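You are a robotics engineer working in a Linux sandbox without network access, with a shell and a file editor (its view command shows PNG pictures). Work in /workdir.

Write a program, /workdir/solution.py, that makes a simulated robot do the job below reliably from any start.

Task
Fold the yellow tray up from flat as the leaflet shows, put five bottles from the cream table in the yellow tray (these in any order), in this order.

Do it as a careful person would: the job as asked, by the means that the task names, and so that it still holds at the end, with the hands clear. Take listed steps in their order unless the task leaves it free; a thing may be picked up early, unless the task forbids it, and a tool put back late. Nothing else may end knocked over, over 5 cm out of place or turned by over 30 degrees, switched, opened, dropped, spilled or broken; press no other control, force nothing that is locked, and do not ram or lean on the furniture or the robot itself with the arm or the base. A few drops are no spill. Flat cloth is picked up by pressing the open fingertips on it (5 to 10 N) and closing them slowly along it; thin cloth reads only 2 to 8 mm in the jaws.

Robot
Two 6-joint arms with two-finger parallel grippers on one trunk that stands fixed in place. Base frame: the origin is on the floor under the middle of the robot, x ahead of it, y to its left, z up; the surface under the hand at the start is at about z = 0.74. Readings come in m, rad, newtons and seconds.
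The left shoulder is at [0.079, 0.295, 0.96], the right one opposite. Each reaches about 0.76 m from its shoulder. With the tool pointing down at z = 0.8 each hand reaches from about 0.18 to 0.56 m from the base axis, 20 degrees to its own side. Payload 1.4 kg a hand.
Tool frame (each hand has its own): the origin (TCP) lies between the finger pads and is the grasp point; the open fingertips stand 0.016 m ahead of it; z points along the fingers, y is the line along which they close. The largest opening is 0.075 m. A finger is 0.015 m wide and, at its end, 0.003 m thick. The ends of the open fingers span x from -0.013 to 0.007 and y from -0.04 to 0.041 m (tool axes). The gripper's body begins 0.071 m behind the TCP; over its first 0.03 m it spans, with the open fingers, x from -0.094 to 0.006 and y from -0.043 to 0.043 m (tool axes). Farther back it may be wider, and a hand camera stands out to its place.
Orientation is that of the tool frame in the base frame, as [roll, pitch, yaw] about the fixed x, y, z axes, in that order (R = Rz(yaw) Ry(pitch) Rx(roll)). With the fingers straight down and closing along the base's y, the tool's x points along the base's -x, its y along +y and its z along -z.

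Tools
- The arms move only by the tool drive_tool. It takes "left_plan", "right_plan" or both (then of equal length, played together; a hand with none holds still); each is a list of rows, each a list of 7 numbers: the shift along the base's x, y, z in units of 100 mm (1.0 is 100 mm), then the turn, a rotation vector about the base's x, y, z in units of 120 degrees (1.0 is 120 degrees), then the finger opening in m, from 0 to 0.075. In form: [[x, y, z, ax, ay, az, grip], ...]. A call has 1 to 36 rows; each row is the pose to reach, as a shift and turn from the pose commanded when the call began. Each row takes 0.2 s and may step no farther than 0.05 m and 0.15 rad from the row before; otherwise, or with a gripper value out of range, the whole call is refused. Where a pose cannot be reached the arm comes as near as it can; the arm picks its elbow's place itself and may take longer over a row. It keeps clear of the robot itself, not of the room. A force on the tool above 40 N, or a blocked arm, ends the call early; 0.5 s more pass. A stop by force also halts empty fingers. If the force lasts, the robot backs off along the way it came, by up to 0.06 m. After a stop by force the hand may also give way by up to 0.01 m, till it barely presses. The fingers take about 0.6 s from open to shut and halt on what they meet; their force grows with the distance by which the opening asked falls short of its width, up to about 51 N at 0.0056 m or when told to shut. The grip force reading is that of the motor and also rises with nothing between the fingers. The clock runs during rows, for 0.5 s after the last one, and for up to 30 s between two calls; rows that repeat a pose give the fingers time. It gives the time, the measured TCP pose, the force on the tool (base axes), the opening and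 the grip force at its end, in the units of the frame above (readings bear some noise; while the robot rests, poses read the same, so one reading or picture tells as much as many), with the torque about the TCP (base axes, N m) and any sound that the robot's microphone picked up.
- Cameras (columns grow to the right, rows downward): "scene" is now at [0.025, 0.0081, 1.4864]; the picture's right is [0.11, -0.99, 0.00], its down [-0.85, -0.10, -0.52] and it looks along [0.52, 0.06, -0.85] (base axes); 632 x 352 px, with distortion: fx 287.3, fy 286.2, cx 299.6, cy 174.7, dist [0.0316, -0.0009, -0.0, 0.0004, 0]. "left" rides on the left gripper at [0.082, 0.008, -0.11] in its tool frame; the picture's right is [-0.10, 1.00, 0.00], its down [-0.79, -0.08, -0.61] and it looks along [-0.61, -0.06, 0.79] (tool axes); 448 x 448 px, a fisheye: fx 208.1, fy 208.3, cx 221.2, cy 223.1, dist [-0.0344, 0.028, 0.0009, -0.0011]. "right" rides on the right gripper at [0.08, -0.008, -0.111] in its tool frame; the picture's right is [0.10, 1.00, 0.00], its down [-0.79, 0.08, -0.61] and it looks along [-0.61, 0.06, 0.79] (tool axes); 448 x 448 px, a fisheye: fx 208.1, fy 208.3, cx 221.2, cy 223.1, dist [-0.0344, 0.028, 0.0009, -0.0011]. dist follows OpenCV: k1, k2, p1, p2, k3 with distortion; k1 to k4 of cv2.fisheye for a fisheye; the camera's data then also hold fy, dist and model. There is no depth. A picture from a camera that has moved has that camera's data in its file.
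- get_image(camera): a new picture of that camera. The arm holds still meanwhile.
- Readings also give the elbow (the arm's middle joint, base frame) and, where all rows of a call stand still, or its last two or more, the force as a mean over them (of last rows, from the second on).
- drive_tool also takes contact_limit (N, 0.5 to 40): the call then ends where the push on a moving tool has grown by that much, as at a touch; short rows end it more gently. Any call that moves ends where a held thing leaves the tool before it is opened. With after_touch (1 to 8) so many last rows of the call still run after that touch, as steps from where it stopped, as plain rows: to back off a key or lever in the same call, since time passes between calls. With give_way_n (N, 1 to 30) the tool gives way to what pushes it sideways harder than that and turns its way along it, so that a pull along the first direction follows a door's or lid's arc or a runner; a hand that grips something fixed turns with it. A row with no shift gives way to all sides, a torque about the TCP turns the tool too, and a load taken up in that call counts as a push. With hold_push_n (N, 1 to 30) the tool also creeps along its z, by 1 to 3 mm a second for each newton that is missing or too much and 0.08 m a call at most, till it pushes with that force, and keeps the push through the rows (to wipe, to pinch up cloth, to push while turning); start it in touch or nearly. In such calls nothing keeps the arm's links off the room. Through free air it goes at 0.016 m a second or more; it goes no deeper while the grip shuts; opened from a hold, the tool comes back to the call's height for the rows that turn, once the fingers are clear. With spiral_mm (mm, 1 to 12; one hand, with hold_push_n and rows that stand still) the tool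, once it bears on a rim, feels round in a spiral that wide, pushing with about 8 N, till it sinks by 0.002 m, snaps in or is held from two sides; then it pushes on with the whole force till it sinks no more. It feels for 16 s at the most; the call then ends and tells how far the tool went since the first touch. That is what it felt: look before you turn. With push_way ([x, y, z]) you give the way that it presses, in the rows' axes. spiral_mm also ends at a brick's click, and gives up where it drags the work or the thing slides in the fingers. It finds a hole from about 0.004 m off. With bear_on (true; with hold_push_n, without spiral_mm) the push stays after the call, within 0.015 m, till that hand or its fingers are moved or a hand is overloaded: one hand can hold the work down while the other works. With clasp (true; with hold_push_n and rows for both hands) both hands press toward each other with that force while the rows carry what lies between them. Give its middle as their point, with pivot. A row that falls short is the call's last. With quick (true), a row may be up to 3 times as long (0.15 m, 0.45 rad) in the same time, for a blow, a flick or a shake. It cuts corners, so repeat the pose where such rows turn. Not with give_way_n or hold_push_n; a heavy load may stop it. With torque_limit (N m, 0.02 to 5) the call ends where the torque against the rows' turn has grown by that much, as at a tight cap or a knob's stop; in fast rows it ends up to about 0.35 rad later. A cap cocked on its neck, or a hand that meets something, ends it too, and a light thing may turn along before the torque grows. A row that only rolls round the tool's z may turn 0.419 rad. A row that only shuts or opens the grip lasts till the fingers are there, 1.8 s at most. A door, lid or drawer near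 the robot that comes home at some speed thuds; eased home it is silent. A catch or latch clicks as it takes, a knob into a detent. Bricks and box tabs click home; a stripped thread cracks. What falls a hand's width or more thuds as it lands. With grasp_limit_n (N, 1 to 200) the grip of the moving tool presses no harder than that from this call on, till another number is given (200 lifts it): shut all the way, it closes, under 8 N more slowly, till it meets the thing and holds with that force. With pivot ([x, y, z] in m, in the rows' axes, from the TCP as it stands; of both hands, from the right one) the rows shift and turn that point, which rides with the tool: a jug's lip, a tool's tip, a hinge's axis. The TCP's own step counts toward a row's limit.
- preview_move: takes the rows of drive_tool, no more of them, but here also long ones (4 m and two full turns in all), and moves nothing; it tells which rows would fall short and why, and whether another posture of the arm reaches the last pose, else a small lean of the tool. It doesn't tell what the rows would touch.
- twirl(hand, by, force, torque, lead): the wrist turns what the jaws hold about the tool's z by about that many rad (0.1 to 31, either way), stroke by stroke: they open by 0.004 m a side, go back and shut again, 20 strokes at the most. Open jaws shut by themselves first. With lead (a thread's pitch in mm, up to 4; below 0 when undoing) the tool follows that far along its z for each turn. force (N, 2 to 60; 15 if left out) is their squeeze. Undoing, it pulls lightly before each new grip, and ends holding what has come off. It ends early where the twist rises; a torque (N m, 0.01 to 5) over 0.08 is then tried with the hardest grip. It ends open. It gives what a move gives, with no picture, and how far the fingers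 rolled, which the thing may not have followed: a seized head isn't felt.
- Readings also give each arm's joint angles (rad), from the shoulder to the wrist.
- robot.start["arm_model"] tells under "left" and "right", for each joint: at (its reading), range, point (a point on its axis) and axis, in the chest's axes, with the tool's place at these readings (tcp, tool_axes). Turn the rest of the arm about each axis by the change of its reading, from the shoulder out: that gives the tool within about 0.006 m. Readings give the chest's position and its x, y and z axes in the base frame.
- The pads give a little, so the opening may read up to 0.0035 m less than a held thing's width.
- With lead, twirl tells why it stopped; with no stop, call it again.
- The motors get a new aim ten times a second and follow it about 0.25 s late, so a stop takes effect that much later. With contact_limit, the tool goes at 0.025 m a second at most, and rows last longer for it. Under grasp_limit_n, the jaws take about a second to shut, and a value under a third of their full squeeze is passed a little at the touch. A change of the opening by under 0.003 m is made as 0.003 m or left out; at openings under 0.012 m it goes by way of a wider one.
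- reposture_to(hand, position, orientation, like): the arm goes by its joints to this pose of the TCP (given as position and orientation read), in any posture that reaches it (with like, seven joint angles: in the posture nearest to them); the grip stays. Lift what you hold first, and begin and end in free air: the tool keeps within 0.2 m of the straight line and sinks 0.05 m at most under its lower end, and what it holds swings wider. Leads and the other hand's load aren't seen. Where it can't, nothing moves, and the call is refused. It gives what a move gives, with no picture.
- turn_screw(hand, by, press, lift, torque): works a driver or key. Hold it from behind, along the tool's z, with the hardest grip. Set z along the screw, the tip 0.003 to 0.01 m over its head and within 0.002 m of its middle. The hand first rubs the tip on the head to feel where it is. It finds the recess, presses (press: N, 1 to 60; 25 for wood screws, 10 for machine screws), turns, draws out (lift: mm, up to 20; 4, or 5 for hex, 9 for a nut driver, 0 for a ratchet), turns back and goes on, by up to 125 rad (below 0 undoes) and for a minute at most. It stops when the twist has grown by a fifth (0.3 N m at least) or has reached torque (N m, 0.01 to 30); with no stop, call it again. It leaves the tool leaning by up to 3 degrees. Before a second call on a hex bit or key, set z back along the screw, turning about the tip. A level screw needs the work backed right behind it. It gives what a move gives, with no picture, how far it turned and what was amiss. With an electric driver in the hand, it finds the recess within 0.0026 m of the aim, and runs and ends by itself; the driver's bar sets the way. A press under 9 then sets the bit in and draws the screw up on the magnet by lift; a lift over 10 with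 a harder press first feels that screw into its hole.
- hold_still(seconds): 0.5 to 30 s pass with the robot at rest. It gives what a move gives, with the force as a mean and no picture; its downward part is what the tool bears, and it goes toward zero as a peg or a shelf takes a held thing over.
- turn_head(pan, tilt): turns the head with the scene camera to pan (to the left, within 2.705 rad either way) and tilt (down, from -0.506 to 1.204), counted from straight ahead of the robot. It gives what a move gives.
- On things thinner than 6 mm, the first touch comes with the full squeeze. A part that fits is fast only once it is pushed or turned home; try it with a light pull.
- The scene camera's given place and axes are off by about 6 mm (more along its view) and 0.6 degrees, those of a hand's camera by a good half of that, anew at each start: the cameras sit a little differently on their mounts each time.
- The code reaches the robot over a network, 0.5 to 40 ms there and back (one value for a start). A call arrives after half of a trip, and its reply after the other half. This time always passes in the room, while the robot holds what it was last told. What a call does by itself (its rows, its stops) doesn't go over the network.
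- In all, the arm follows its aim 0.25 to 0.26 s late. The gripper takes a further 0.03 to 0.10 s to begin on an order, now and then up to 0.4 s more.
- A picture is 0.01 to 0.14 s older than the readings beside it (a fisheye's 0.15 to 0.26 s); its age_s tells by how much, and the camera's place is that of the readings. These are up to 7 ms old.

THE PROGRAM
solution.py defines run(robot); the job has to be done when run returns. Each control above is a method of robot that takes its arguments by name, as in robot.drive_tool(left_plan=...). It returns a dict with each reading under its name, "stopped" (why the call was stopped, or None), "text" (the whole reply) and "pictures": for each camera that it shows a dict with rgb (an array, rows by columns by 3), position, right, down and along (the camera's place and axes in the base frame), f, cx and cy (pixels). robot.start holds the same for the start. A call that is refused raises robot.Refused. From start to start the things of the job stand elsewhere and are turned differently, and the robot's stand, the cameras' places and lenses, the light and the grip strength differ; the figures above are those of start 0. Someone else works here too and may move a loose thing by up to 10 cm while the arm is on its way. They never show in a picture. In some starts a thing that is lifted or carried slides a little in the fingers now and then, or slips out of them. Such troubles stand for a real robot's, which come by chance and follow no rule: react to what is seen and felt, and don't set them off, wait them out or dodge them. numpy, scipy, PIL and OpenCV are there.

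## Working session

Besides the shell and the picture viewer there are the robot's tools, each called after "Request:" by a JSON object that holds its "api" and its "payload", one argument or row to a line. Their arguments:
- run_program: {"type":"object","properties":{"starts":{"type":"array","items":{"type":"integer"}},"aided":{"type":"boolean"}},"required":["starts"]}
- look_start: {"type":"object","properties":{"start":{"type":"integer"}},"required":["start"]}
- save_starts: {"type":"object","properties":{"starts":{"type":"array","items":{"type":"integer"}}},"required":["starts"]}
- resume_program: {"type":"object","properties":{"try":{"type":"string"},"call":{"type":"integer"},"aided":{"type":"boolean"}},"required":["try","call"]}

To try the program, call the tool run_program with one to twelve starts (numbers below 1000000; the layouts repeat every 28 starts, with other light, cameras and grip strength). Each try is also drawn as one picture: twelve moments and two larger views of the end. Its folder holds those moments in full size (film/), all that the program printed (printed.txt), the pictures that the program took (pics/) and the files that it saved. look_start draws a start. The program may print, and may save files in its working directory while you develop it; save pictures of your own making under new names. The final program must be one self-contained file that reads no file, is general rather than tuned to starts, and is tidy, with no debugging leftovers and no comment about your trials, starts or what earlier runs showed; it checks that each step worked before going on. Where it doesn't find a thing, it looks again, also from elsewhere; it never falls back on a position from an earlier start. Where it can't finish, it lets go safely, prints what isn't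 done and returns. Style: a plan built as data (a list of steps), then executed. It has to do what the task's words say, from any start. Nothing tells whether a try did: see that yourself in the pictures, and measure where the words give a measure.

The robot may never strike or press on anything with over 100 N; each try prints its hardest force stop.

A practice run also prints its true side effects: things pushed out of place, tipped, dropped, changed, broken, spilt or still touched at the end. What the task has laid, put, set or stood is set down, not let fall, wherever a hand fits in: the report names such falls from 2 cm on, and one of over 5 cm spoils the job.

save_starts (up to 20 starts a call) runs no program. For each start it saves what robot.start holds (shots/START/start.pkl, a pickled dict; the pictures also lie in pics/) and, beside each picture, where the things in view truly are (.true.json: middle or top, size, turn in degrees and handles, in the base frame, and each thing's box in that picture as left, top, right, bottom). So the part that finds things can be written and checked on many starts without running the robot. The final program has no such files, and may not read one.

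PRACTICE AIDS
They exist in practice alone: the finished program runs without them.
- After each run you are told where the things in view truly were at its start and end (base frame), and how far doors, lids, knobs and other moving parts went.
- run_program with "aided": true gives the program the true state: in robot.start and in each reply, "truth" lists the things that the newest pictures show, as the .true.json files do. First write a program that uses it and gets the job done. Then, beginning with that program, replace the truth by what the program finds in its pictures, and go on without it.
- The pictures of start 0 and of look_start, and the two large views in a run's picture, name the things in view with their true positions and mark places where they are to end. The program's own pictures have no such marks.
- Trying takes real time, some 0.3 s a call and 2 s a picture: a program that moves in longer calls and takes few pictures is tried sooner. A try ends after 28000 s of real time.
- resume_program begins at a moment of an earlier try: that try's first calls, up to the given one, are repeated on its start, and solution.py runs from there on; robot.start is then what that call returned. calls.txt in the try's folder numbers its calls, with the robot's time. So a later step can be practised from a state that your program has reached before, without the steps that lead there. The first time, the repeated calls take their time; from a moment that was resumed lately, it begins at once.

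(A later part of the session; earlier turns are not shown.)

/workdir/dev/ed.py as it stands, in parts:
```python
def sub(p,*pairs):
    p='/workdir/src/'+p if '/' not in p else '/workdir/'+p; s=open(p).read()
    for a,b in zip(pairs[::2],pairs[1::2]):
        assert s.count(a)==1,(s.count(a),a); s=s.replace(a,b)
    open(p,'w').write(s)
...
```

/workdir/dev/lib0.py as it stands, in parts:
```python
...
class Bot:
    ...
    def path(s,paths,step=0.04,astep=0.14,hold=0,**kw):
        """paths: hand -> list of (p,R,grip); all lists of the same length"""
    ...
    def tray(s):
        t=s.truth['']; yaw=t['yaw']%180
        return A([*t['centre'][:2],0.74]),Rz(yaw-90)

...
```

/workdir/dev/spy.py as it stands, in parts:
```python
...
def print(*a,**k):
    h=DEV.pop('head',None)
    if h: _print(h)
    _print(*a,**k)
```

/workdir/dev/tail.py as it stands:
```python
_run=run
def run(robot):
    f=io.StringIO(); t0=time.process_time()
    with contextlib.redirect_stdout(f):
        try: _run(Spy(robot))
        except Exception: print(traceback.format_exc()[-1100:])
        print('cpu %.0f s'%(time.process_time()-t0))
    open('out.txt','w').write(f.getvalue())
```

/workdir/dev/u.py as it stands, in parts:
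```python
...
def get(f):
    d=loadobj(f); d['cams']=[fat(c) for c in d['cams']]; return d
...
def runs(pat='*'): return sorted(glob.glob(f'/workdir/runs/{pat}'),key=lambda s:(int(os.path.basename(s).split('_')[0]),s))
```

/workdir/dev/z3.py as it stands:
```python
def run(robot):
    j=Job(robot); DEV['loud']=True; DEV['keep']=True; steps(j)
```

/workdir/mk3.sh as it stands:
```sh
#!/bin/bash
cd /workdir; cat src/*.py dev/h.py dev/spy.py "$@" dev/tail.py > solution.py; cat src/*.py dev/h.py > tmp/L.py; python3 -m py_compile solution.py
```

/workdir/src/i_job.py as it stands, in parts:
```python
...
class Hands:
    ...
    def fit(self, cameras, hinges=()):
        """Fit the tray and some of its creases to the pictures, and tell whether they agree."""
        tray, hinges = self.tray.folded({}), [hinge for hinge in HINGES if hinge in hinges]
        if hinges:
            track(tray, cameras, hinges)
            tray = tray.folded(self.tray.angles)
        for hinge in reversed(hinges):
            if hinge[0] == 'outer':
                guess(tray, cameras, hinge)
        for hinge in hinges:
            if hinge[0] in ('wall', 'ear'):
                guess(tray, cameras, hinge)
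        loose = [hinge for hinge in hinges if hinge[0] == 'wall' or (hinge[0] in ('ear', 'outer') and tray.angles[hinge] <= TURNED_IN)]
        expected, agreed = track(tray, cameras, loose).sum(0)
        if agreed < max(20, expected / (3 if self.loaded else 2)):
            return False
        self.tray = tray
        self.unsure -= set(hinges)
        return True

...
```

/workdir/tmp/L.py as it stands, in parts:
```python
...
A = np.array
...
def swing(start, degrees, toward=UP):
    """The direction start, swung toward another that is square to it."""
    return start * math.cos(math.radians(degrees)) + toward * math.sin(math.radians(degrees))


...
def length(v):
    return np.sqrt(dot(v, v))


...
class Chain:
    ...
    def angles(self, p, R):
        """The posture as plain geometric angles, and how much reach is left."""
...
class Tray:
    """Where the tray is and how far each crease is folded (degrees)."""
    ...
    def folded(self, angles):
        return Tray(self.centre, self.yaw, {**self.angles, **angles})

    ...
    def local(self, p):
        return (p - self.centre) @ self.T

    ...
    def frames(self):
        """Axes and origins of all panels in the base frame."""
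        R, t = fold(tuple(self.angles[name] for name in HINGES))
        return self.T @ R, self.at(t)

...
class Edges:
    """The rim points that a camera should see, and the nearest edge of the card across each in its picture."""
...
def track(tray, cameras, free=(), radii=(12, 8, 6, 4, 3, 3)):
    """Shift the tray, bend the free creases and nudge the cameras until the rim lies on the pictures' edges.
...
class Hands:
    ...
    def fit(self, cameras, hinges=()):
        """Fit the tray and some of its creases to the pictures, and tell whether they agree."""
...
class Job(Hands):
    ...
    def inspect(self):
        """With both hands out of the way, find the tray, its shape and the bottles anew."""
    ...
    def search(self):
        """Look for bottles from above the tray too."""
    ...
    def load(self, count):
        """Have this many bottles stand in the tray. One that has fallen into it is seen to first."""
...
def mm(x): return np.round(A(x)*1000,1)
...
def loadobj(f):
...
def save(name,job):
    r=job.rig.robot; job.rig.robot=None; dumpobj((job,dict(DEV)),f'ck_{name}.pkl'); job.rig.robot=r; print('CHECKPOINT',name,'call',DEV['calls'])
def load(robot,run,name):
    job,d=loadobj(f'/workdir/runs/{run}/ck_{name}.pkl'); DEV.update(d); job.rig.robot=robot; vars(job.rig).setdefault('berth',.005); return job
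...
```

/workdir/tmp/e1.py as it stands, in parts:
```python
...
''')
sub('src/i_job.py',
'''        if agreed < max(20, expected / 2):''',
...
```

```bash
cd /workdir; cut -c1-190 runs/097_start79/out.txt | head -80
```

```text
  fit 53 OK [[136, 131], [180, 155], [180, 155]] moved [1.5 1. ] -0.0  | 
  bottles [[0.49, -0.1], [0.43, 0.34], [0.69, 0.02], [0.65, 0.47], [0.58, 0.48, 'L']]
 > 53 left carry {'hold': [180.0, 5.0, 22.0, 0.068], 'goal': ([-0.131, 0.128, 0.019], 'L-167', 0.075), 'heading': 0.0} m-1 [0.576 0.483] LYING
   go 56 lag [-2.1  1.8  7.4] f [ 1.8  0.9 -3. ] w 0.0689 
   go 57 lag [-0.4  2.   3. ] f [ 0.4  0.2 -1. ] w 0.0372 
   go 58 lag [ 0.  -0.4 -0.9] f [0.1 0.  0.8] w 0.0372 
   go 59 lag [-0.5  1.3  3.2] f [ 0.3 -0.3 -2.9] w 0.0372 
   go 60 lag [-0.8 -1.6 -3.4] f [-0.   0.6  2.6] w 0.0517 
  meant [0.468 0.428 0.759] 164
  TRUE [[0.449, 0.411, 0.759]]
  TRUE [[0.449, 0.411, 0.759]]
  fit 67 OK [[136, 130], [180, 162], [180, 164]] moved [0.3 0.8] -0.5  | 
  bottles [[0.49, -0.09], [0.69, 0.02], [0.43, 0.34], [0.65, 0.47], [0.5, 0.4, 'L']]
  TRUE [[0.449, 0.411, 0.759]]
  seen [(array([0.46 , 0.41 , 0.759]), 161)]
 > 67 left carry {'hold': [180.0, 45.0, 22.0, 0.068], 'goal': ([-0.196, 0.194, 0.019], 'L-120', 0.025), 'heading': 0.0} m8 [0.496 0.398] LYING
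   go 70 lag [-1.7  1.4  5.3] f [ 2.1  0.2 -1.9] w 0.0683 
   go 71 lag [0.9 1.6 1.9] f [ 0.  -0.1 -0.3] w 0.0372 
   go 72 lag [-1.9 -0.2 -1.7] f [1.  0.5 0.1] w 0.0372 
   go 73 lag [-1.8  0.8 -0.1] f [ 1.1  0.5 -3.3] w 0.0372 
   go 74 lag [-0.9 -0.8 -1. ] f [ 1.1  1.1 -1.8] w 0.0515 
  meant [0.448 0.488 0.759] -147
  TRUE [[0.438, 0.485, 0.759]]
  TRUE [[0.438, 0.485, 0.759]]
  fit 81 OK [[137, 132], [180, 162], [180, 166]] moved [ 0.5 -0.1] 0.0  | 
  bottles [[0.49, -0.1], [0.43, 0.34], [0.69, 0.02], [0.65, 0.47], [0.48, 0.51, 'L']]
  TRUE [[0.438, 0.485, 0.759]]
  seen [(array([0.45 , 0.485, 0.759]), -143)]
 > 81 left carry {'hold': [180.0, 45.0, 0.0, 0.068], 'goal': ([-0.13, 0.077, 0.019], 'L144', 0.025), 'heading': 0.0} m8 [0.481 0.508] LYING
   go 84 lag [-0.9  0.7 -1.4] f [-0.8 -1.6  2.8] w 0.0685 
   go 85 lag [-1.9 -0.8 -2.4] f [-0.5 -1.1  1.7] w 0.0372 
   go 86 lag [-0.3 -1.6 -0.7] f [-0.4  0.1  1.7] w 0.0372 
   go 87 lag [ 1.1 -1.   1.6] f [ 0.1  0.3 -2.5] w 0.0372 
   go 88 lag [ 2.2 -1.7 -0.5] f [-0.6  0.3 -0.2] w 0.0515 
  meant [0.468 0.408 0.759] 116
  TRUE [[0.46, 0.407, 0.759]]
  TRUE [[0.46, 0.407, 0.759]]
  fit 95 OK [[136, 131], [180, 157], [180, 155]] moved [ 0.4 -0.1] -0.0  | 
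  bottles [[0.49, -0.1], [0.69, 0.02], [0.43, 0.34], [0.65, 0.47], [0.49, 0.37, 'L']]
  TRUE [[0.46, 0.407, 0.759]]
  seen [(array([0.47 , 0.407, 0.759]), 119)]
 > 95 left carry {'hold': [180.0, 45.0, 0.0, 0.068], 'goal': ([-0.185, 0.183, 0.019], 'L-144', 0.025), 'heading': 0.0} m8 [0.489 0.374] LYING
   go 98 lag [-0.5 -0.2 -0.9] f [-0.1 -0.1  0.1] w 0.0694 
   go 99 lag [-1.   0.  -0.7] f [ 0.2 -0.2 -0.6] w 0.0372 
   go 100 lag [0.6 0.1 0.3] f [-0.3 -0.3  1.8] w 0.0372 
   go 101 lag [-1.4 -1.8 -0.3] f [ 0.6  0.6 -3. ] w 0.0372 
   go 102 lag [-0.2 -1.6  0.2] f [-0.4 -0.2  0.8] w 0.0517 
  meant [0.448 0.488 0.759] -171
  TRUE [[0.437, 0.486, 0.759]]
  TRUE [[0.437, 0.486, 0.759]]
  fit 109 OK [[136, 130], [179, 163], [180, 165]] moved [-0.5  0.2] 0.0  | 
  bottles [[0.49, -0.09], [0.43, 0.34], [0.69, 0.02], [0.65, 0.47], [0.48, 0.5, 'L']]
  TRUE [[0.437, 0.486, 0.759]]
  seen [(array([0.448, 0.486, 0.759]), -163)]
 > 109 left carry {'hold': [180.0, 45.0, 0.0, 0.068], 'goal': ([-0.18, -0.046, 0.0], 'S', 0.1), 'heading': -90} m8 [0.484 0.497] LYING
   go 112 lag [-1.3 -0.8 -0.8] f [ 0.5  0.3 -0.5] w 0.0686 
   go 113 lag [-0.2 -0.2 -0.5] f [ 0.2  0.2 -0.7] w 0.0372 
   go 114 lag [-1.5 -0.3 -1.6] f [-0.3 -0.1  1.2] w 0.0372 
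   go 115 lag [-2.1 -0.3 -0.8] f [-0.1  0.2 -2.2] w 0.0372 
   go 116 lag [0.5 0.3 1.3] f [ 0.   0.5 -0.9] w 0.0519 
  fit 120 OK [[137, 130], [179, 163], [180, 166]] moved [0.1 0.1] 0.0  | 
  bottles [[0.49, -0.1], [0.69, 0.02], [0.38, 0.29], [0.65, 0.47], [0.43, 0.34]]
  TRUE []
cpu 29 s
```

```bash
cd /workdir; python3 - <<'E'
import re,glob
for f in sorted(glob.glob('runs/0[89]*/out.txt')):
    L=open(f).read().split('\n')
    for i,l in enumerate(L):
        m=re.search(r'fit (\d+) OK.*moved \[ *([-\d.]+) +([-\d.]+) *\] ([-\d.]+)',l)
        if m and (float(m[2])**2+float(m[3])**2)**.5>22:
            prev=[x for x in L[max(0,i-6):i] if 'TROUBLE' in x or ' > ' in x]
            print(f.split('/')[1],m[1],m[2],m[3],m[4],'|',prev[-1][:90] if prev else '')
E
cat src/f_sight.py
```

```text
081_start1 433 64.9 0.2 -3.2 | !! TROUBLE 5 call 425 the left arm was stopped: stopped in row 15 (left hand): the force o
081_start2 352 1. -24.3 -0.9 | !! TROUBLE 11 call 345 the end does not close flat | w+=90 e++=90 e+-=80 w-=90 e-+=90 e--=
081_start25 159 40.9 21.7 3.1 | !! TROUBLE 6 call 153 the right arm was stopped: out of reach | w+=81 e++=88 w-=90 e-+=83 
081_start4 310 27.4 14.2 -0.5 | 
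081_start6 378 14.5 17.9 -0.9 | !! TROUBLE 7 call 372 the ear sprang back | w+=90 e++=90 e+-=80 w-=90 e-+=90 e--=63 o+=90 

# ---------------------------------------------------------------- seeing the tray

class Edges:
    """The rim points that a camera should see, and the nearest edge of the card across each in its picture."""

    def __init__(self, camera, frames, radius, panels=None):
        keep = slice(None) if panels is None else panels[RIM[2]]
        points, out, panel, cut = (column[keep] for column in RIM)
        R, t, eye = frames[0][panel], frames[1][panel], camera.p
        normal, out = R[:, :, 2], (R @ out[..., None])[..., 0]
        points = (R @ (points + np.outer(dot(eye - t, normal) > CARD / 2, CARD * UP))[..., None])[..., 0] + t
        distance, ray, inside = np.linalg.norm(points - eye, axis=1), unit(points - eye), points - out * .002 - eye
        behind, before = np.split(cast(frames, eye, unit(np.r_[points + out * .003 - eye, inside])), 2)
        outline, face = np.isinf(behind), -dot(ray, out) * CARD / distance * camera.f[0]
        pixels = camera.project(points)
        seen = ((before > np.linalg.norm(inside, axis=1) - .002) & (abs(dot(ray, normal)) > .15)
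                & (outline | (cut & (face > 1.5)) | (panel == 0)) & (sample(camera.hidden, pixels, 1, 0) == 0))
        self.points, self.panel, self.cut, self.outline, pixels, out, normal = (
            column[seen] for column in (points, panel, cut, outline, pixels, out, normal))
        slopes = (camera.project(self.points[:, None] + 1e-4 * np.eye(3)) - pixels[:, None]) / 1e-4
        along = unit((np.cross(normal, out)[:, None] @ slopes)[:, 0] + 1e-9)
        across = along[:, ::-1] * [1, -1]
        across *= np.sign(dot(across, (out[:, None] @ slopes)[:, 0]))[:, None]
        self.slope = (slopes @ across[..., None])[..., 0]
        steps = np.arange(-radius - 3, radius + 3.01, .5)
        line = pixels[:, None] + across[:, None] * steps[:, None]
        value = sum(sample(camera.yellow, line + along[:, None] * k) for k in (-1.5, 0, 1.5)) / 3
        card, hidden = sample(camera.card, line), sample(camera.hidden, line, 1, 0)
        drop, where, row = value[:, :-4] - value[:, 4:], steps[2:-2], np.arange(len(pixels))
        share = drop / (value[:, :-4] + 25) * card[:, :-4] * (1 - hidden[:, 4:])
        best = np.argmax((np.minimum(share, .3 + .2 * share) * (1 - .3 * abs(where) / radius))[:, 4:-4], 1) + 4
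        near = best[:, None] + np.arange(-3, 4)
        weight = np.maximum(drop[row[:, None], near] - .4 * drop[row, best][:, None], 0)
        self.off = dot(weight, where[near]) / (weight.sum(1) + 1e-6)
        bare = card[row, np.minimum(best + 8, len(steps) - 1)] < .7
        self.found = (share[row, best] > .15) & (bare | ~self.outline)
        self.pixels, self.across = pixels, across

    def score(self):
        """How well the picture bears the rim out."""
        return ((self.found - .5) * np.where(self.outline, 1, .6) * np.where(self.cut, 1, .4)).sum()


def track(tray, cameras, free=(), radii=(12, 8, 6, 4, 3, 3)):
    """Shift the tray, bend the free creases and nudge the cameras until the rim lies on the pictures' edges.

    Gives, for each camera, how many rim points it should see and how many agree."""
    first = 3 + len(free)
    doubt = np.r_[.01, .01, .05, [.2] * len(free), np.concatenate([camera.doubt for camera in cameras])]
    total = np.zeros(len(doubt))
    for radius in radii:
        frames, rows, offs, trust = tray.frames(), [], [], []
        edges = [Edges(camera, frames, radius * (1 if camera.fisheye else .6)) for camera in cameras]
        for k, (camera, edge) in enumerate(zip(cameras, edges)):
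            p, g, panel = edge.points[edge.found], edge.slope[edge.found], edge.panel[edge.found]
            J = np.zeros((len(p), len(doubt)))
            J[:, :3] = np.c_[g[:, :2], np.cross(p - tray.centre, g)[:, 2]]
            for i, hinge in enumerate(free, 3):
                (_, point, axis, _), (R, t) = PANELS[hinge], (part[NAMES.index(hinge)] for part in frames)
                J[:, i] = np.cross(p - R @ point - t, g) @ R @ axis * MOVES[hinge][panel]
            J[:, first + 6 * k:][:, :6] = -np.c_[g, np.cross(p - camera.p, g)]
            rows.append(J)
            offs.append(edge.off[edge.found])
            trust.append((np.where(edge.cut, 1, .15) * np.where(edge.outline, 1, .4))[edge.found])
        J, off, trust, step = np.concatenate(rows), np.concatenate(offs), np.concatenate(trust), 0 * total
        for spread in radius * A([.8, .5, .3, .2]):
            weight = trust / (spread ** 2 + (off - J @ step) ** 2) * .5
            step = np.linalg.solve(J.T * weight @ J + np.diag(doubt ** -2.), J.T * weight @ off - total / doubt ** 2)
        total += step
        tray.centre, tray.yaw = tray.centre + [*step[:2], 0], tray.yaw + math.degrees(step[2])
        for hinge, bend in zip(free, step[3:]):
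            tray.angles[hinge] += math.degrees(bend)
        for camera, nudge in zip(cameras, step[first:].reshape(-1, 6)):
            camera.p, camera.R = camera.p + nudge[:3], turn(nudge[3:]) @ camera.R
    return A([(len(edge.off), (edge.found & (abs(edge.off) < 1.5)).sum()) for edge in edges])


def silhouette(camera, frames, panels):
    """The pixels that some panels cover."""
    image = np.zeros(camera.card.shape, np.uint8)
    for (*_, outline), R, t in itertools.compress(zip(PANELS.values(), *frames), panels):
        points = np.linspace(outline, np.roll(outline, -1, 0), 6, False, axis=1).reshape(-1, 2) @ R[:, :2].T + t
        for face in camera.project(points + R[:, 2] * np.linspace(0, CARD, 3)[:, None, None]):
            cv2.fillPoly(image, [np.round(face * 16).astype(np.int32)], 1, shift=4)
    return image


def guess(tray, cameras, hinge):
    """Try a crease at all angles and keep the one that the pictures bear out best; in doubt, the one expected.

    An end that was rolled in before is tried shut and at all stages of springing open."""
    shapes = [{hinge: angle} for angle in np.arange(-4, 93, 4.)]
    if hinge[0] == 'outer' and tray.angles['top', hinge[1]] > CURLED:
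        shapes = [end_shape(hinge[1], outer, *curl) for outer in range(12, 73, 6) for curl in ((12, 4), (45, 8), (56, 62))]
        shapes.append({**end_shape(hinge[1], 90, 72, 107), ('wall', 1): 88, ('wall', -1): 89})
    trials = [tray.folded(shape).frames() for shape in shapes]
    scores = A([-.15 * abs(shape[hinge] - tray.angles[hinge]) for shape in shapes])
    for camera in cameras:
        card = cv2.morphologyEx((camera.card > .5).astype(np.uint8), cv2.MORPH_CLOSE, np.ones((7, 7), np.uint8))
        area = (np.linalg.norm(tray.centre - camera.p) / camera.f[0]) ** 2 / 2e-5
        evidence = (camera.card - 1 + grown(card, 1)) * (1 - camera.hidden) * (1 - silhouette(camera, trials[0], ~MOVES[hinge])) * area
        scores += [evidence[silhouette(camera, frames, MOVES[hinge]) > 0].sum()
                   + .5 * Edges(camera, frames, 4 if camera.fisheye else 1.5, MOVES[hinge]).score() for frames in trials]
    tray.angles.update(shapes[np.argmax(scores)])


class Map:
    """A grid over the table's plane, rows along x and columns along y."""

    def __init__(self, low, high, z, cell):
        self.low, self.cell = A(low, float), cell
        self.x, self.y = (np.arange(a, b, cell) for a, b in zip(low, high))
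        self.points = np.stack(np.broadcast_arrays(self.x[:, None], self.y, z), -1)

    def draw(self, polygons):
        image = np.zeros(self.points.shape[:2], np.uint8)
        for corners in polygons:
            cv2.fillConvexPoly(image, np.round((corners[:, :2] - self.low) / self.cell * 16).astype(np.int32)[:, ::-1], 1, shift=4)
        return image


def locate(tray, camera, yaws):
    """Search the whole table for the tray, in the shape that it is thought to have."""
    z, cell, half = tray.centre[2], .004, .28
    table, patch = Map([-.1, -.6], [1.1, .8], z, cell), Map(tray.centre[:2] - half, tray.centre[:2] + half, z, cell)
    pixels = camera.project(table.points)
    card = ((2 * sample(camera.card, pixels) - 1) * (1 - sample(camera.hidden, pixels, 1, 0))).astype(np.float32)
    matches = []
    for yaw in yaws:
        shadow = patch.draw([camera.p + (corners - camera.p) * (z - camera.p[2]) / (corners[:, 2:] - camera.p[2])
                             for corners in Tray(tray.centre, yaw, tray.angles).outlines()])
        template = 2 * shadow.astype(np.float32) - cv2.dilate(shadow, np.ones((9, 9), np.uint8))
        _, score, _, (column, row) = cv2.minMaxLoc(cv2.matchTemplate(card, template, cv2.TM_CCORR))
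        matches.append((score / abs(template).sum(), yaw, table.points[row, column] + [half, half, 0]))
    score, tray.yaw, tray.centre = max(matches, key=lambda match: match[0])
    return score


def mount_shift(arm, cameras):
    """How far a hand camera sits from its given place, by where it shows the open fingertips; None if it does not."""
    tips = A([[.0083, y - .0007, .0119] for y in (-.0385, .0385)])
    shifts, (p, R) = [], arm.mount
    for camera in cameras:
        pixels = [fingertip_pixel(camera, near) for near in camera.project(tips, p, R)]
        if all(pixel is not None for pixel in pixels):
            fit = least_squares(lambda x: (camera.project(tips, p + x, R) - pixels).ravel(), np.zeros(3))
            if abs(fit.fun).max() < 1:
                shifts.append(fit.x)
    return np.median(shifts, 0) if shifts else None


def calibrate(views, blank):
    """Fit the arms' joint offsets and play and their cameras' mounts to their views of the blank, and give its place.

    For each arm, views lists cameras, each with the tray as it was fitted to that camera alone."""
    data = [(arm, mount_shift(arm, [camera for camera, _ in pairs]),
             *map(A, zip(*[(camera.read, camera.heading, seen.local(camera.p), seen.T.T @ camera.R) for camera, seen in pairs])))
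            for arm, pairs in views.items()]

    def placed(x):
        return Tray(blank.centre + [*x[:2], 0], blank.yaw + math.degrees(x[2]))

    def misfit(x):
        tray, errors = placed(x), [x[:3] / [.01, .01, .015]]
        for (arm, shift, read, heading, p_seen, R_seen), own in zip(data, x[3:].reshape(-1, 18)):
            p, R = arm.chain.fk(read + own[:6] - own[6:12] * heading)[:2]
            place, axes = arm.mounted(own[12:15], own[15:])
            errors += [(p + R @ place - tray.at(p_seen)).ravel() / .0015,
                       rotvec(R @ axes @ np.swapaxes(tray.T @ R_seen, 1, 2)).ravel() / .006,
                       own[:6] / [.015, .015, .02, .04, .04, .04], (own[6:12] - .005) / .004, own[15:] / .004,
                       own[12:15] / .003 if shift is None else (own[12:15] - shift) / .0002]
        return np.concatenate(errors)

    start = np.concatenate([np.zeros(3)] + [np.r_[arm.offset, arm.play, arm.mount_shift, arm.mount_turn] for arm in views])
    x = least_squares(misfit, start, loss='soft_l1', x_scale=.01).x
    for arm, own in zip(views, x[3:].reshape(-1, 18)):
        arm.goal = arm.goal + own[:6] - arm.offset
        arm.offset, arm.play, arm.mount_shift, arm.mount_turn = own[:6], np.maximum(own[6:12], 0), own[12:15], own[15:]
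    return placed(x)
```

```bash
cd /workdir; cat > dev/q47.py <<'E'
# shifted belief: does inspect / look get it right or notice?
exec(open('/workdir/dev/u.py').read())
import copy
class R:
    class Refused(Exception): pass
rng=np.random.default_rng(int(sys.argv[1])); N=int(sys.argv[2]); ncam=int(sys.argv[3])
fs=[f for r in runs('09[45]*') for f in sorted(glob.glob(r+'/x_*.pkl'))]; rng.shuffle(fs); n=0; res={}
j=load(R(),'095_start53','17')
for f in fs:
    d=loadobj(f)
    if len(d['cams'])!=ncam or d['hinges']: continue
    d=get(f); places=[(c.p,c.R) for c in d['cams']]
    def reset():
        for c,pl in zip(d['cams'],places): c.p,c.R=pl
    j.tray=d['tray'].folded({}); j.room=d['room']; j.unsure=set(); j.loaded=[0]*(5-len(d['room'].bottles)) if len(d['room'].bottles)<5 and j.tray.angles['inner',-1]>80 else []
    if not j.fit(d['cams']): continue
    good=j.tray; reset(); ref=track(good.folded({}),d['cams']).sum(0); reset()
    r=rng.uniform(.015,.1); j.tray=Tray(good.centre+swing(X,rng.choice([rng.uniform(0,360),good.yaw+90,good.yaw-90]),Y)*r,good.yaw+rng.choice([0,rng.uniform(-20,20)]),good.angles)
    if ncam==3:
        j.let_go=lambda:0; j.count_bottles=lambda c:0; it=iter(d['cams']); j.rig.picture=lambda n:next(it)
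        try: j.inspect(); ok=True
        except Trouble: ok=False
        e=length(j.tray.centre-good.centre)
    else:
        b=j.tray.centre; ok=j.fit(d['cams']); c=d['cams'][0]; got=j.tray.local(c.p); reset(); t=good.folded({}); track(t,[c]); e=length(got-t.local(c.p))
    k='noticed' if not ok else 'right' if e<.008 else 'WRONG'; res[k]=res.get(k,0)+1
    if k=='WRONG' or (ncam==3 and not ok): print(k,f[14:],mm(r),'err',mm(e),'ref',ref,'got',track(j.tray.folded({}),d['cams']).sum(0) if ncam==3 else '',' '.join('%d'%v for v in good.angles.values()),flush=True)
    n+=1
    if n>=N: break
print(res)
E
(python3 dev/q47.py 1 100 3 > tmp/a.txt &  python3 dev/q47.py 2 200 1 > tmp/b.txt; wait); cat tmp/a.txt tmp/b.txt
```

```text
WRONG 094_start44/x_037.pkl 96.0 err 38.0 ref [495 464] got [495 461] 0 0 0 0 0 0 0 0 0 0 0 0
WRONG 094_start41/x_207.pkl 73.2 err 25.5 ref [423 386] got [422 385] 81 92 0 53 92 0 0 0 0 0 0 0
WRONG 095_start53/x_367.pkl 56.2 err 53.0 ref [339 257] got [334 138] 90 90 90 90 90 90 90 90 90 90 90 90
WRONG 094_start55/x_066.pkl 69.5 err 17.8 ref [472 436] got [472 438] 0 0 0 38 0 38 0 0 0 0 0 0
WRONG 095_start60/x_240.pkl 69.2 err 26.2 ref [417 366] got [417 368] 90 90 92 90 90 92 90 82 97 40 0 0
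WRONG 095_start46/x_036.pkl 71.7 err 35.2 ref [519 494] got [520 492] 0 0 0 0 0 0 0 0 0 0 0 0
WRONG 095_start57/x_362.pkl 41.6 err 46.8 ref [362 249] got [362 145] 90 90 90 90 90 90 90 90 90 90 90 90
WRONG 095_start52/x_352.pkl 73.1 err 59.7 ref [339 257] got [324 149] 90 90 90 90 90 90 90 90 90 90 90 90
WRONG 094_start40/x_337.pkl 33.2 err 10.9 ref [308 283] got [308 283] 90 90 90 90 90 90 90 90 90 90 82 97
WRONG 095_start90/x_361.pkl 73.4 err 54.5 ref [340 245] got [340 148] 90 90 90 90 90 90 90 90 90 90 90 90
WRONG 095_start53/x_370.pkl 59.4 err 54.1 ref [339 256] got [334 140] 90 90 90 90 90 90 90 90 90 90 90 90
{'right': 89, 'WRONG': 11}
WRONG 094_start43/x_319.pkl 24.4 err 25.2 ref [121  98] got  90 90 90 90 90 90 90 90 90 90 90 90
WRONG 095_start49/x_041.pkl 35.6 err 22.2 ref [161 132] got  0 0 0 0 0 0 0 0 0 0 0 0
WRONG 095_start49/x_043.pkl 41.5 err 9.8 ref [162 126] got  0 0 0 0 0 0 0 0 0 0 0 0
WRONG 095_start57/x_329.pkl 91.3 err 79.9 ref [128 109] got  90 90 90 90 90 90 90 90 90 90 90 90
WRONG 095_start90/x_355.pkl 39.7 err 46.2 ref [103  87] got  90 90 90 90 90 90 90 90 90 90 90 90
WRONG 095_start69/x_049.pkl 55.4 err 8.1 ref [165 139] got  0 0 0 0 0 0 0 0 0 0 0 0
WRONG 094_start44/x_070.pkl 26.7 err 16.8 ref [177 127] got  0 0 0 0 0 0 0 0 0 0 0 0
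WRONG 094_start45/x_061.pkl 22.1 err 26.0 ref [138 105] got  0 0 0 0 0 0 0 0 0 0 0 0
WRONG 095_start50/x_245.pkl 74.2 err 73.1 ref [102  93] got  90 90 88 90 90 88 90 90 90 40 0 0
WRONG 094_start62/x_166.pkl 73.0 err 73.0 ref [83 78] got  79 10 0 90 0 37 0 0 0 0 0 0
WRONG 095_start50/x_091.pkl 54.0 err 24.8 ref [98 92] got  0 0 0 90 36 0 0 0 0 0 0 0
WRONG 094_start43/x_217.pkl 33.6 err 16.1 ref [88 71] got  82 88 92 90 92 92 39 0 0 43 0 0
WRONG 094_start56/x_051.pkl 75.8 err 38.9 ref [163 125] got  0 0 0 0 0 0 0 0 0 0 0 0
WRONG 094_start55/x_329.pkl 39.4 err 43.2 ref [105  96] got  90 90 90 90 90 90 90 90 90 90 90 90
WRONG 095_start90/x_087.pkl 71.2 err 52.8 ref [160 147] got  0 0 0 41 0 37 0 0 0 0 0 0
WRONG 094_start45/x_117.pkl 50.4 err 23.0 ref [97 91] got  0 0 0 90 36 0 0 0 0 0 0 0
WRONG 094_start42/x_103.pkl 32.1 err 14.3 ref [92 86] got  0 0 0 90 34 0 0 0 0 0 0 0
WRONG 094_start41/x_047.pkl 47.8 err 9.8 ref [162 121] got  0 0 0 0 0 0 0 0 0 0 0 0
WRONG 095_start50/x_049.pkl 36.6 err 20.7 ref [161 136] got  0 0 0 0 0 0 0 0 0 0 0 0
WRONG 094_start44/x_066.pkl 21.9 err 11.6 ref [173 123] got  0 0 0 0 0 0 0 0 0 0 0 0
WRONG 094_start58/x_227.pkl 66.6 err 60.8 ref [81 67] got  81 88 88 90 92 92 40 0 0 40 0 0
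WRONG 095_start53/x_217.pkl 71.8 err 59.6 ref [118 106] got  81 92 88 90 92 92 0 0 0 41 0 0
WRONG 095_start52/x_108.pkl 57.4 err 12.0 ref [149 142] got  1 15 0 90 0 40 0 0 0 0 0 0
WRONG 095_start53/x_037.pkl 75.5 err 48.9 ref [151 133] got  0 0 0 0 0 0 0 0 0 0 0 0
WRONG 095_start49/x_198.pkl 46.7 err 23.9 ref [62 43] got  81 88 88 90 92 92 42 0 0 41 0 0
WRONG 094_start56/x_137.pkl 63.5 err 62.7 ref [88 81] got  79 10 0 90 0 37 0 0 0 0 0 0
WRONG 094_start41/x_104.pkl 59.4 err 34.0 ref [96 89] got  0 0 0 90 36 0 0 0 0 0 0 0
WRONG 095_start57/x_231.pkl 18.5 err 12.6 ref [59 49] got  80 92 88 90 92 92 41 0 0 40 0 0
WRONG 095_start52/x_209.pkl 44.0 err 21.6 ref [134 116] got  81 88 88 90 92 92 0 0 0 39 0 0
WRONG 094_start41/x_271.pkl 64.0 err 62.8 ref [71 56] got  81 92 88 90 92 92 38 0 0 41 0 0
WRONG 095_start50/x_085.pkl 45.8 err 19.7 ref [96 94] got  0 0 0 90 36 0 0 0 0 0 0 0
WRONG 095_start46/x_306.pkl 21.6 err 22.9 ref [126  87] got  90 90 90 90 90 90 90 90 90 90 90 90
WRONG 095_start59/x_317.pkl 85.9 err 85.7 ref [130 111] got  90 90 90 90 90 90 90 90 90 90 90 90
WRONG 095_start49/x_241.pkl 26.3 err 13.6 ref [77 62] got  90 90 88 90 90 92 90 90 90 41 0 0
WRONG 095_start60/x_052.pkl 36.1 err 31.9 ref [159 133] got  0 0 0 -1 14 0 0 0 0 0 0 0
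WRONG 094_start40/x_162.pkl 50.4 err 22.0 ref [95 86] got  78 9 0 90 0 36 0 0 0 0 0 0
WRONG 095_start75/x_151.pkl 35.3 err 12.9 ref [59 59] got  82 88 0 90 92 0 0 0 0 0 0 0
WRONG 095_start52/x_312.pkl 30.3 err 24.6 ref [123 107] got  90 90 90 90 90 90 90 90 90 90 90 90
WRONG 094_start43/x_328.pkl 88.1 err 89.1 ref [149 112] got  90 90 90 90 90 90 90 90 90 90 90 90
WRONG 095_start52/x_151.pkl 60.1 err 32.3 ref [112 100] got  81 88 0 90 0 40 0 0 0 0 0 0
WRONG 094_start62/x_045.pkl 66.0 err 34.1 ref [147 115] got  0 0 0 0 0 0 0 0 0 0 0 0
WRONG 095_start75/x_128.pkl 37.8 err 25.2 ref [94 78] got  82 88 0 90 36 0 0 0 0 0 0 0
WRONG 095_start59/x_343.pkl 23.3 err 14.1 ref [71 53] got  90 90 90 90 90 90 90 90 90 90 90 90
WRONG 095_start53/x_335.pkl 70.3 err 65.4 ref [129  60] got  90 90 90 90 90 90 90 90 90 90 90 90
WRONG 095_start49/x_312.pkl 32.8 err 32.6 ref [83 55] got  90 90 90 90 90 90 90 90 90 90 90 90
{'right': 34, 'noticed': 121, 'WRONG': 45}
```

```bash
cd /workdir; python3 - <<'E'
import re,glob,numpy as np
rows=[]
for f in sorted(glob.glob('runs/09[45]*/out.txt')):
    step=0
    for l in open(f):
        m=re.match(r'## (\d+)',l)
        if m: step=int(m[1])
        m=re.search(r'fit (\d+) (OK|FAIL) (\[\[.*?\]\]) moved \[ *([-\d.]+) +([-\d.]+) *\]',l)
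        if m:
            a=np.array(eval(m[3])); rows.append((step,len(a),a[:,1].sum()/a[:,0].sum(),np.hypot(float(m[4]),float(m[5])),f[5:16],int(m[1])))
for name,sel in (('fold1',lambda r:r[0]<14 and r[1]==1),('fold2',lambda r:r[0]<14 and r[1]==2),('fold3',lambda r:r[0]<14 and r[1]==3),('load1',lambda r:r[0]>=14 and r[1]==1),('load3',lambda r:r[0]>=14 and r[1]==3)):
    R=[r for r in rows if sel(r)]; print(name,len(R),'agree',np.percentile([r[2] for r in R],[0,.5,1,5,50]).round(2),'moved',np.percentile([r[3] for r in R],[50,95,99,100]).round(1),[(r[4],r[5],round(r[2],2)) for r in sorted(R,key=lambda r:r[2])[:4]])
E
cat src/c_cam.py
```

```text
fold1 706 agree [0.54 0.64 0.66 0.71 0.85] moved [ 2.1  6.8 12.  14.8] [('095_start53', 51, np.float64(0.54)), ('095_start69', 151, np.float64(0.61)), ('095_start46', 127, np.float64(0.62)), ('095_start46', 133, np.float64(0.64))]
fold2 454 agree [0.69 0.75 0.76 0.8  0.91] moved [ 2.8 11.4 13.7 19.1] [('095_start53', 106, np.float64(0.69)), ('095_start52', 178, np.float64(0.74)), ('094_start42', 150, np.float64(0.75)), ('095_start53', 49, np.float64(0.75))]
fold3 163 agree [0.83 0.83 0.83 0.84 0.93] moved [ 8.1 14.3 16.9 19.4] [('094_start41', 400, np.float64(0.83)), ('095_start53', 63, np.float64(0.83)), ('095_start90', 264, np.float64(0.83)), ('095_start57', 261, np.float64(0.83))]
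load1 105 agree [0.43 0.45 0.47 0.51 0.76] moved [2.6 5.6 5.9 6. ] [('095_start57', 356, np.float64(0.43)), ('095_start53', 335, np.float64(0.47)), ('094_start56', 411, np.float64(0.47)), ('095_start60', 332, np.float64(0.49))]
load3 24 agree [0.63 0.63 0.63 0.64 0.74] moved [3.4 6.7 7.4 7.6] [('094_start58', 352, np.float64(0.63)), ('094_start42', 355, np.float64(0.64)), ('094_start43', 351, np.float64(0.68)), ('095_start57', 362, np.float64(0.68))]

# ---------------------------------------------------------------- cameras

class Camera:
    """A picture with its lens and its place in the base frame."""

    def __init__(self, picture):
        self.rgb = picture['rgb']
        self.p = A(picture['position'], float)
        self.R = square(A([picture['right'], picture['down'], picture['along']]).T)
        self.f = A([picture['f'], picture.get('fy', picture['f'])])
        self.centre = A([picture['cx'], picture['cy']])
        self.dist = A(picture.get('dist', [0] * 5), float)
        self.fisheye = picture.get('model') == 'fisheye'
        self.doubt = A([.006] * 3 + [.01] * 3)          # of its place (m) and axes (rad)
        self.read_colours()

    def read_colours(self):
        """Maps of each pixel's colour, and of whether it shows card or the robot."""
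        smooth = cv2.GaussianBlur(self.rgb.astype(np.float32), (0, 0), .6)
        red, green, blue = np.moveaxis(smooth, -1, 0)
        self.light = (red + green) / 2
        self.yellow = self.light - blue
        self.card = ramp(self.yellow / (self.light + 8), .38, .53) * (green > .58 * red) * (red > .9 * green)
        self.hues = [3 * (red - green) / (red + green + 30), 2 * self.yellow / (self.light + blue + 30), .6 * np.log(self.light + 10)]
        dark = ((smooth.max(2) < 95) & (np.ptp(smooth, axis=2) < 16)).astype(np.uint8)
        self.hidden = grown(cv2.morphologyEx(dark, cv2.MORPH_OPEN, np.ones((7, 7), np.uint8)), 2)
        self.arms = np.zeros_like(dark)

    def hide(self, centres, radii):
        """Mark what lies behind these spheres."""
        distances = np.linalg.norm(centres - self.p, axis=1)
        ahead = (centres - self.p) @ self.R[:, 2] > .15 * distances
        for pixel, radius in zip(self.project(centres[ahead]), (self.f[0] * radii / distances)[ahead]):
            cv2.circle(self.arms, tuple(int(c) for c in pixel), int(radius + 2), 1, -1)
        self.hidden |= self.arms

    def project(self, points, p=None, R=None):
        """Pixels of points, seen from the camera's place or from another."""
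        v = (A(points, float) - (self.p if p is None else p)) @ (self.R if R is None else R)
        d = self.dist
        if self.fisheye:
            r = np.hypot(v[..., 0], v[..., 1]) + 1e-12
            angle = np.minimum(np.arctan2(r, v[..., 2]), 1.7)
            xy = v[..., :2] * (angle * np.polyval([*d[3::-1], 1], angle ** 2) / r)[..., None]
        else:
            x, y = np.moveaxis(np.clip(v[..., :2] / np.maximum(v[..., 2:], 1e-3), -3, 3), -1, 0)
            r = x * x + y * y
            k = 1 + r * (d[0] + r * (d[1] + r * d[4]))
            xy = np.stack([x * k + 2 * d[2] * x * y + d[3] * (r + 2 * x * x),
                           y * k + 2 * d[3] * x * y + d[2] * (r + 2 * y * y)], -1)
        return xy * self.f + self.centre

    def rays(self, pixels):
        xy = (A(pixels, float) - self.centre) / self.f
        if self.fisheye:
            r = angle = np.hypot(xy[..., 0], xy[..., 1]) + 1e-12
            for _ in range(12):
                angle = r / np.polyval([*self.dist[3::-1], 1], angle ** 2)
            v = np.concatenate([xy * (np.sin(angle) / r)[..., None], np.cos(angle)[..., None]], -1)
        else:
            xy = cv2.undistortPoints(xy.reshape(-1, 1, 2), np.eye(3), self.dist).reshape(xy.shape)
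            v = unit(np.concatenate([xy, np.ones_like(xy[..., :1])], -1))
        return v @ self.R.T

    def at_height(self, pixels, z):
        rays = self.rays(pixels)
        return self.p + rays * ((z - self.p[2]) / rays[..., 2])[..., None]


def ramp(value, low, high):
    return np.clip((value - low) / (high - low), 0, 1)


def grown(mask, cells):
    return cv2.dilate(mask.astype(np.uint8), cv2.getStructuringElement(cv2.MORPH_ELLIPSE, (2 * cells + 1,) * 2))


def sample(image, pixels, outside=0., order=1):
    return map_coordinates(image, [pixels[..., 1], pixels[..., 0]], order=order, cval=outside)


def fingertip_pixel(camera, guess):
    """The upper end of the dark finger near a pixel, or None."""
    x0, y0 = np.round(guess).astype(int) - 16
    zoom = 6
    patch = camera.rgb[y0:y0 + 40, x0:x0 + 33].max(2).astype(np.float32)
    patch = cv2.resize(patch, None, fx=zoom, fy=zoom, interpolation=cv2.INTER_CUBIC)
    dark, light = np.percentile(patch, [4, 70])
    count, labels, stats, _ = cv2.connectedComponentsWithStats((patch < dark + .45 * (light - dark)).astype(np.uint8))
    if count < 2:
        return None
    ys, xs = np.nonzero(labels == 1 + np.argmax(stats[1:, 4]))
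    end = ys < ys.min() + 2 * zoom
    if ys.min() == 0 or np.ptp(xs[end]) > 8 * zoom:
        return None
    return A([x0, y0]) + (A([xs[end].mean(), ys.min()]) + .5) / zoom - .5
```

```bash
cd /workdir; cat > dev/q48.py <<'E'
exec(open('/workdir/dev/u.py').read())
rng=np.random.default_rng(int(sys.argv[1])); N=int(sys.argv[2]); ncam=int(sys.argv[3])
fs=[f for r in runs('09[45]*') for f in sorted(glob.glob(r+'/x_*.pkl'))]; rng.shuffle(fs); out=[]
def stats(t,cams,c0,p0):
    E=[Edges(c,t.frames(),3*(1 if c.fisheye else .6)) for c in cams]
    ok=np.concatenate([e.found&(abs(e.off)<1.5) for e in E]); ol=np.concatenate([e.outline for e in E]); g=abs(np.concatenate([e.slope for e in E])@t.T); du=g[:,1]>g[:,0]
    f=lambda m:(ok[m].sum()+2)/(m.sum()+3)
    return [ok.mean(),f(ol),min(f(ol&du),f(ol&~du)),min(f(du),f(~du)),max(length(t.local(c.p)-c0.local(p[0])) for c,p in zip(cams,p0))]
for f in fs:
    d=loadobj(f)
    if len(d['cams'])!=ncam or d['hinges']: continue
    d=get(f); cams=d['cams']; places=[(c.p,c.R) for c in cams]
    def reset():
        for c,pl in zip(cams,places): c.p,c.R=pl
    good=d['tray'].folded({}); track(good,cams); ref=good.local(cams[0].p); loaded=len(d['room'].bottles)<5 and good.angles['inner',-1]>80
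    out.append([1,loaded,*stats(good,cams,d['tray'],places)])
    for k in range(2):
        reset(); r=rng.uniform(.02,.1); b=Tray(good.centre+swing(X,rng.choice([rng.uniform(0,360),good.yaw+90,good.yaw-90]),Y)*r,good.yaw+rng.choice([0,rng.uniform(-20,20)]),good.angles)
        t=b.folded({}); track(t,cams)
        if length(t.local(cams[0].p)-ref)>.012: out.append([0,loaded,*stats(t,cams,b,places)])
    if len(out)>=N: break
np.save('/workdir/tmp/st%s.npy'%sys.argv[1],A(out,float))
E
(python3 dev/q48.py 1 900 1 &  python3 dev/q48.py 2 900 1; wait); python3 - <<'E'
import numpy as np
a=np.r_[np.load('/workdir/tmp/st1.npy'),np.load('/workdir/tmp/st2.npy')]
for ld in (0,1):
  g=a[(a[:,0]==1)&(a[:,1]==ld)]; b=a[(a[:,0]==0)&(a[:,1]==ld)]; print('loaded',ld,len(g),len(b),'shift good',np.percentile(g[:,6],[50,95,99,100]).round(3))
  for k,n in enumerate(('all','outline','outline dir','all dir'),2):
    th=np.percentile(g[:,k],[0,1,5]); print(' ',n,th.round(2),'wrong passing',[(b[:,k]>=t).mean().round(2) for t in th],'with shift<25',[((b[:,k]>=t)&(b[:,6]<.03)).mean().round(2) for t in th])
E
```

```text
loaded 0 595 997 shift good [0.003 0.008 0.012 0.016]
  all [0.51 0.64 0.71] wrong passing [np.float64(0.19), np.float64(0.08), np.float64(0.02)] with shift<25 [np.float64(0.12), np.float64(0.04), np.float64(0.01)]
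  outline [0.61 0.72 0.78] wrong passing [np.float64(0.17), np.float64(0.08), np.float64(0.02)] with shift<25 [np.float64(0.1), np.float64(0.05), np.float64(0.01)]
  outline dir [0.35 0.39 0.54] wrong passing [np.float64(0.14), np.float64(0.13), np.float64(0.05)] with shift<25 [np.float64(0.09), np.float64(0.08), np.float64(0.03)]
  all dir [0.35 0.37 0.5 ] wrong passing [np.float64(0.07), np.float64(0.06), np.float64(0.0)] with shift<25 [np.float64(0.04), np.float64(0.03), np.float64(0.0)]
loaded 1 73 137 shift good [0.004 0.007 0.008 0.008]
  all [0.43 0.45 0.49] wrong passing [np.float64(0.26), np.float64(0.24), np.float64(0.2)] with shift<25 [np.float64(0.25), np.float64(0.23), np.float64(0.2)]
  outline [0.36 0.42 0.49] wrong passing [np.float64(0.31), np.float64(0.21), np.float64(0.13)] with shift<25 [np.float64(0.3), np.float64(0.21), np.float64(0.13)]
  outline dir [0.05 0.05 0.14] wrong passing [np.float64(0.87), np.float64(0.87), np.float64(0.05)] with shift<25 [np.float64(0.86), np.float64(0.86), np.float64(0.05)]
  all dir [0.2  0.2  0.25] wrong passing [np.float64(0.07), np.float64(0.07), np.float64(0.05)] with shift<25 [np.float64(0.07), np.float64(0.07), np.float64(0.05)]
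```

```bash
cd /workdir; cat dev/q33.py; python3 dev/q33.py 095_start57/x_356 095_start53/x_335 095_start60/x_332 094_start56/x_411 095_start53/x_051 095_start69/x_151
```

```text
exec(open('/workdir/dev/u.py').read())
ims=[]
for f in sys.argv[1:]:
    d=get(f'/workdir/runs/{f}.pkl'); c=d['cams'][0]; t=d['tray'].folded({}); print(track(t,[c])); im=overlay(c,t); im[c.hidden>0]=im[c.hidden>0]//2+A([60,0,0],np.uint8); ims.append(im)
tile(ims,len(ims),1.3)
[[79 34]]
[[129  61]]
[[89 44]]
[[93 44]]
[[175  94]]
[[170 104]]
```

View /workdir/tmp/m.png

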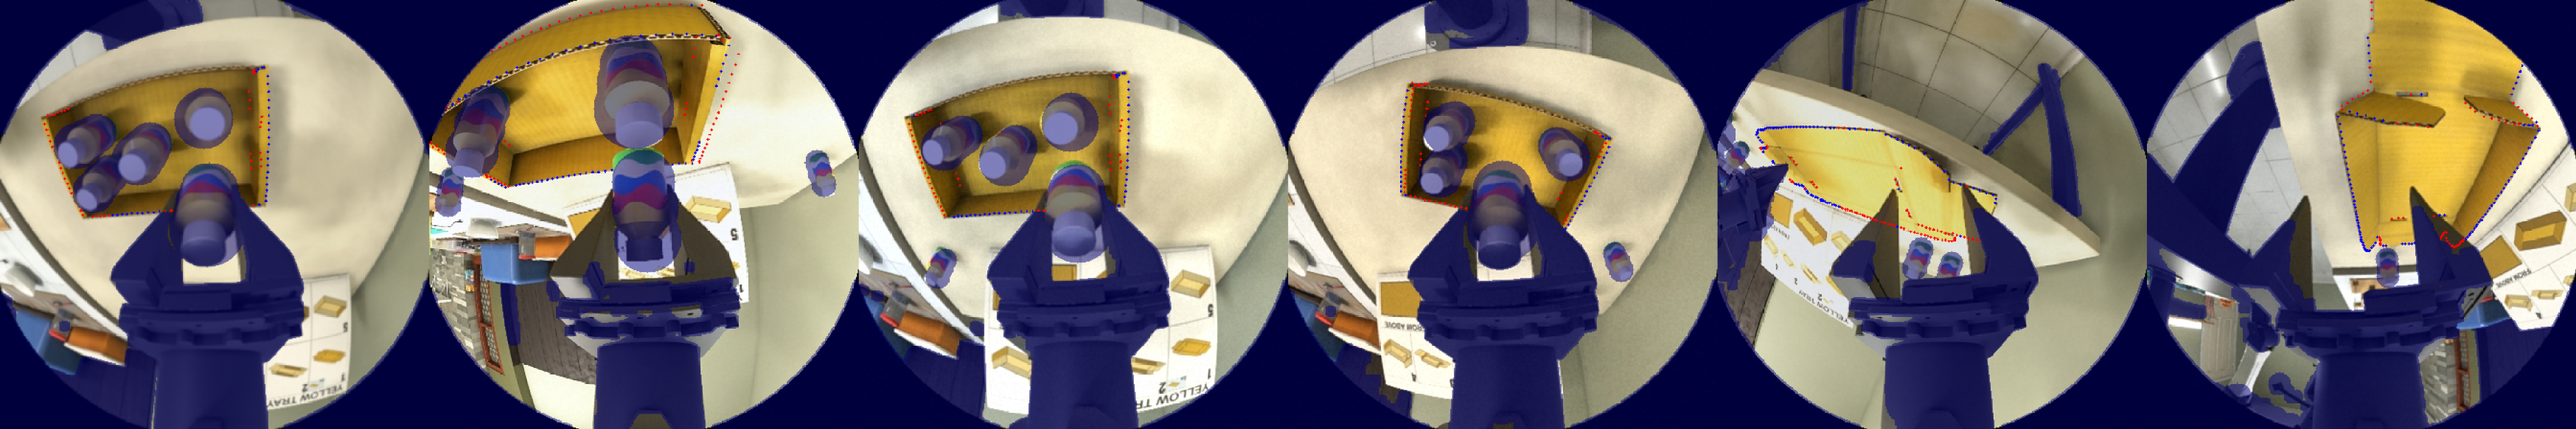

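```bash
cd /workdir; python3 - <<'E'
import sys; sys.path.insert(0,'dev')
from ed import *
sub('i_job.py','''        if agreed < max(20, expected / (3 if self.loaded else 2)):
            return False
''','''        share = 1 / 3 if self.loaded and len(cameras) == 1 else 1 / 2
        if agreed < max(20, expected * share) or length(tray.centre - self.tray.centre) > .026:
            return False
''','"""Fit the tray and some of its creases to the pictures, and tell whether they agree."""','"""Fit the tray and some of its creases to the pictures, and tell whether they show it about where it is thought to be."""')
E
./mk3.sh dev/z3.py; (python3 dev/q47.py 1 100 3 > tmp/a.txt &  python3 dev/q47.py 3 100 3 > tmp/b.txt; wait); cat tmp/a.txt tmp/b.txt
```

```text
WRONG 094_start40/x_337.pkl 33.2 err 10.9 ref [308 283] got [308 283] 90 90 90 90 90 90 90 90 90 90 82 97
{'right': 99, 'WRONG': 1}
WRONG 095_start90/x_307.pkl 45.6 err 32.6 ref [338 305] got [338 306] 90 90 90 90 90 90 90 90 90 90 82 97
WRONG 094_start44/x_385.pkl 36.1 err 14.5 ref [341 309] got [341 294] 90 90 90 90 90 90 90 90 90 90 82 97
{'WRONG': 2, 'right': 98}
```

```bash
cd /workdir; cat dryall.sh; time (python3 dev/dry.py -l 095_start53 095_start46 > tmp/a.txt & python3 dev/dry.py -l 095_start79 095_start57 > tmp/b.txt; wait); cat tmp/a.txt tmp/b.txt; for n in $(seq 0 27); do echo -n "$n:$(ls -d runs/09[1-5]_start* | sed 's/.*start//' | awk -v n=$n '$1%28==n' | wc -l) "; done
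```

```text
#!/bin/bash
# dryall.sh [layouts...] : dry runs in two processes -> tmp/dry_[01].txt
cd /workdir; cp tmp/L.py tmp/Ldry.py
python3 - "$@" <<'P' > tmp/drylist.txt
import glob,os,sys
rs=sorted(glob.glob('/workdir/runs/*/ck_0.pkl'),key=lambda s:int(s.split('/')[-2].split('_')[0])); d={int(r.split('start')[1].split('/')[0])%28:r.split('/')[-2] for r in rs}
for k in ([int(a) for a in sys.argv[1:]] or sorted(d)): print(d[k])
P
export OMP_NUM_THREADS=1 OPENBLAS_NUM_THREADS=1
for k in 0 1; do python3 dev/dry.py $(awk "NR%2==$k" tmp/drylist.txt) > tmp/dry_$k.txt 2>&1 & done; wait
095_start53 OK 59s (0.53 0.23 24) pi fl st80 | parkrt15 cl (0.48 0.14 18) | cl (0.48 0.14 18) fl st55 st80 ov144 (0.48 0.14 18) fo fo | parkrt50 cl (0.50 0.14 -30) fo fo ra | cl (0.50 0.14 -6) | cl (0.50 0.14 -6) ra ro | pr cl (0.50 0.14 -6) ro | pr Blt15 Brt30 Blt42:2 Blt42:2 parkrt42 Blt30:-1 |
095_start46 OK 39s (0.46 0.14 13) pi fl st65 st90 | cl (0.44 0.11 18) fl st65 st90 ov144 (0.44 0.11 18) fo fo | cl (0.46 0.11 -30) fo fo ra | cl (0.46 0.08 -18) ra ro | pr cl (0.46 0.08 -30) ro | pr Brt0 Blt15 Blt0 Brt15 Blt30:0 |
095_start79 OK 81s (0.56 0.24 -27) parklt15 parklt15 parklt50 pi fl st35:3 st60:3 st75 | parklt15 parklt50 parkrt15 cl:1 (0.45 0.13 17) | cl (0.45 0.13 17) fl st60 st90 ov144 (0.45 0.13 17) fo fo | cl (0.45 0.16 -18) fo fo ra | cl (0.45 0.16 -18) ra ro | pr cl (0.45 0.16 -18) ro | pr Blt0 Blt42 Blt42:2 Blt42:2 parkrt57:-3 Blt30:-1 |
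095_start57 OK 38s (0.40 0.15 -16) parklt15 parkrt15 pi fl st70 st90 | cl (0.40 0.13 6) fl st60 st90 ov144 (0.40 0.13 6) fo fo | cl (0.34 0.20 6) fo fo ra | cl (0.36 0.13 6) ra ro | pr cl (0.36 0.13 6) ro | pr Blt15 Brt0 Blt15 Brt15 Blt0 |
0:3 1:2 2:3 3:3 4:2 5:1 6:4 7:1 8:1 9:1 10:1 11:1 12:1 13:2 14:1 15:1 16:1 17:1 18:1 19:2 20:1 21:1 22:1 23:4 24:2 25:1 26:3 27:3 
real	2m2.080s
user	3m34.071s
sys	0m2.996s
```

```bash
cd /workdir; ./mk3.sh dev/z3.py; cp -r src src_098
```

```text
(no output)
```

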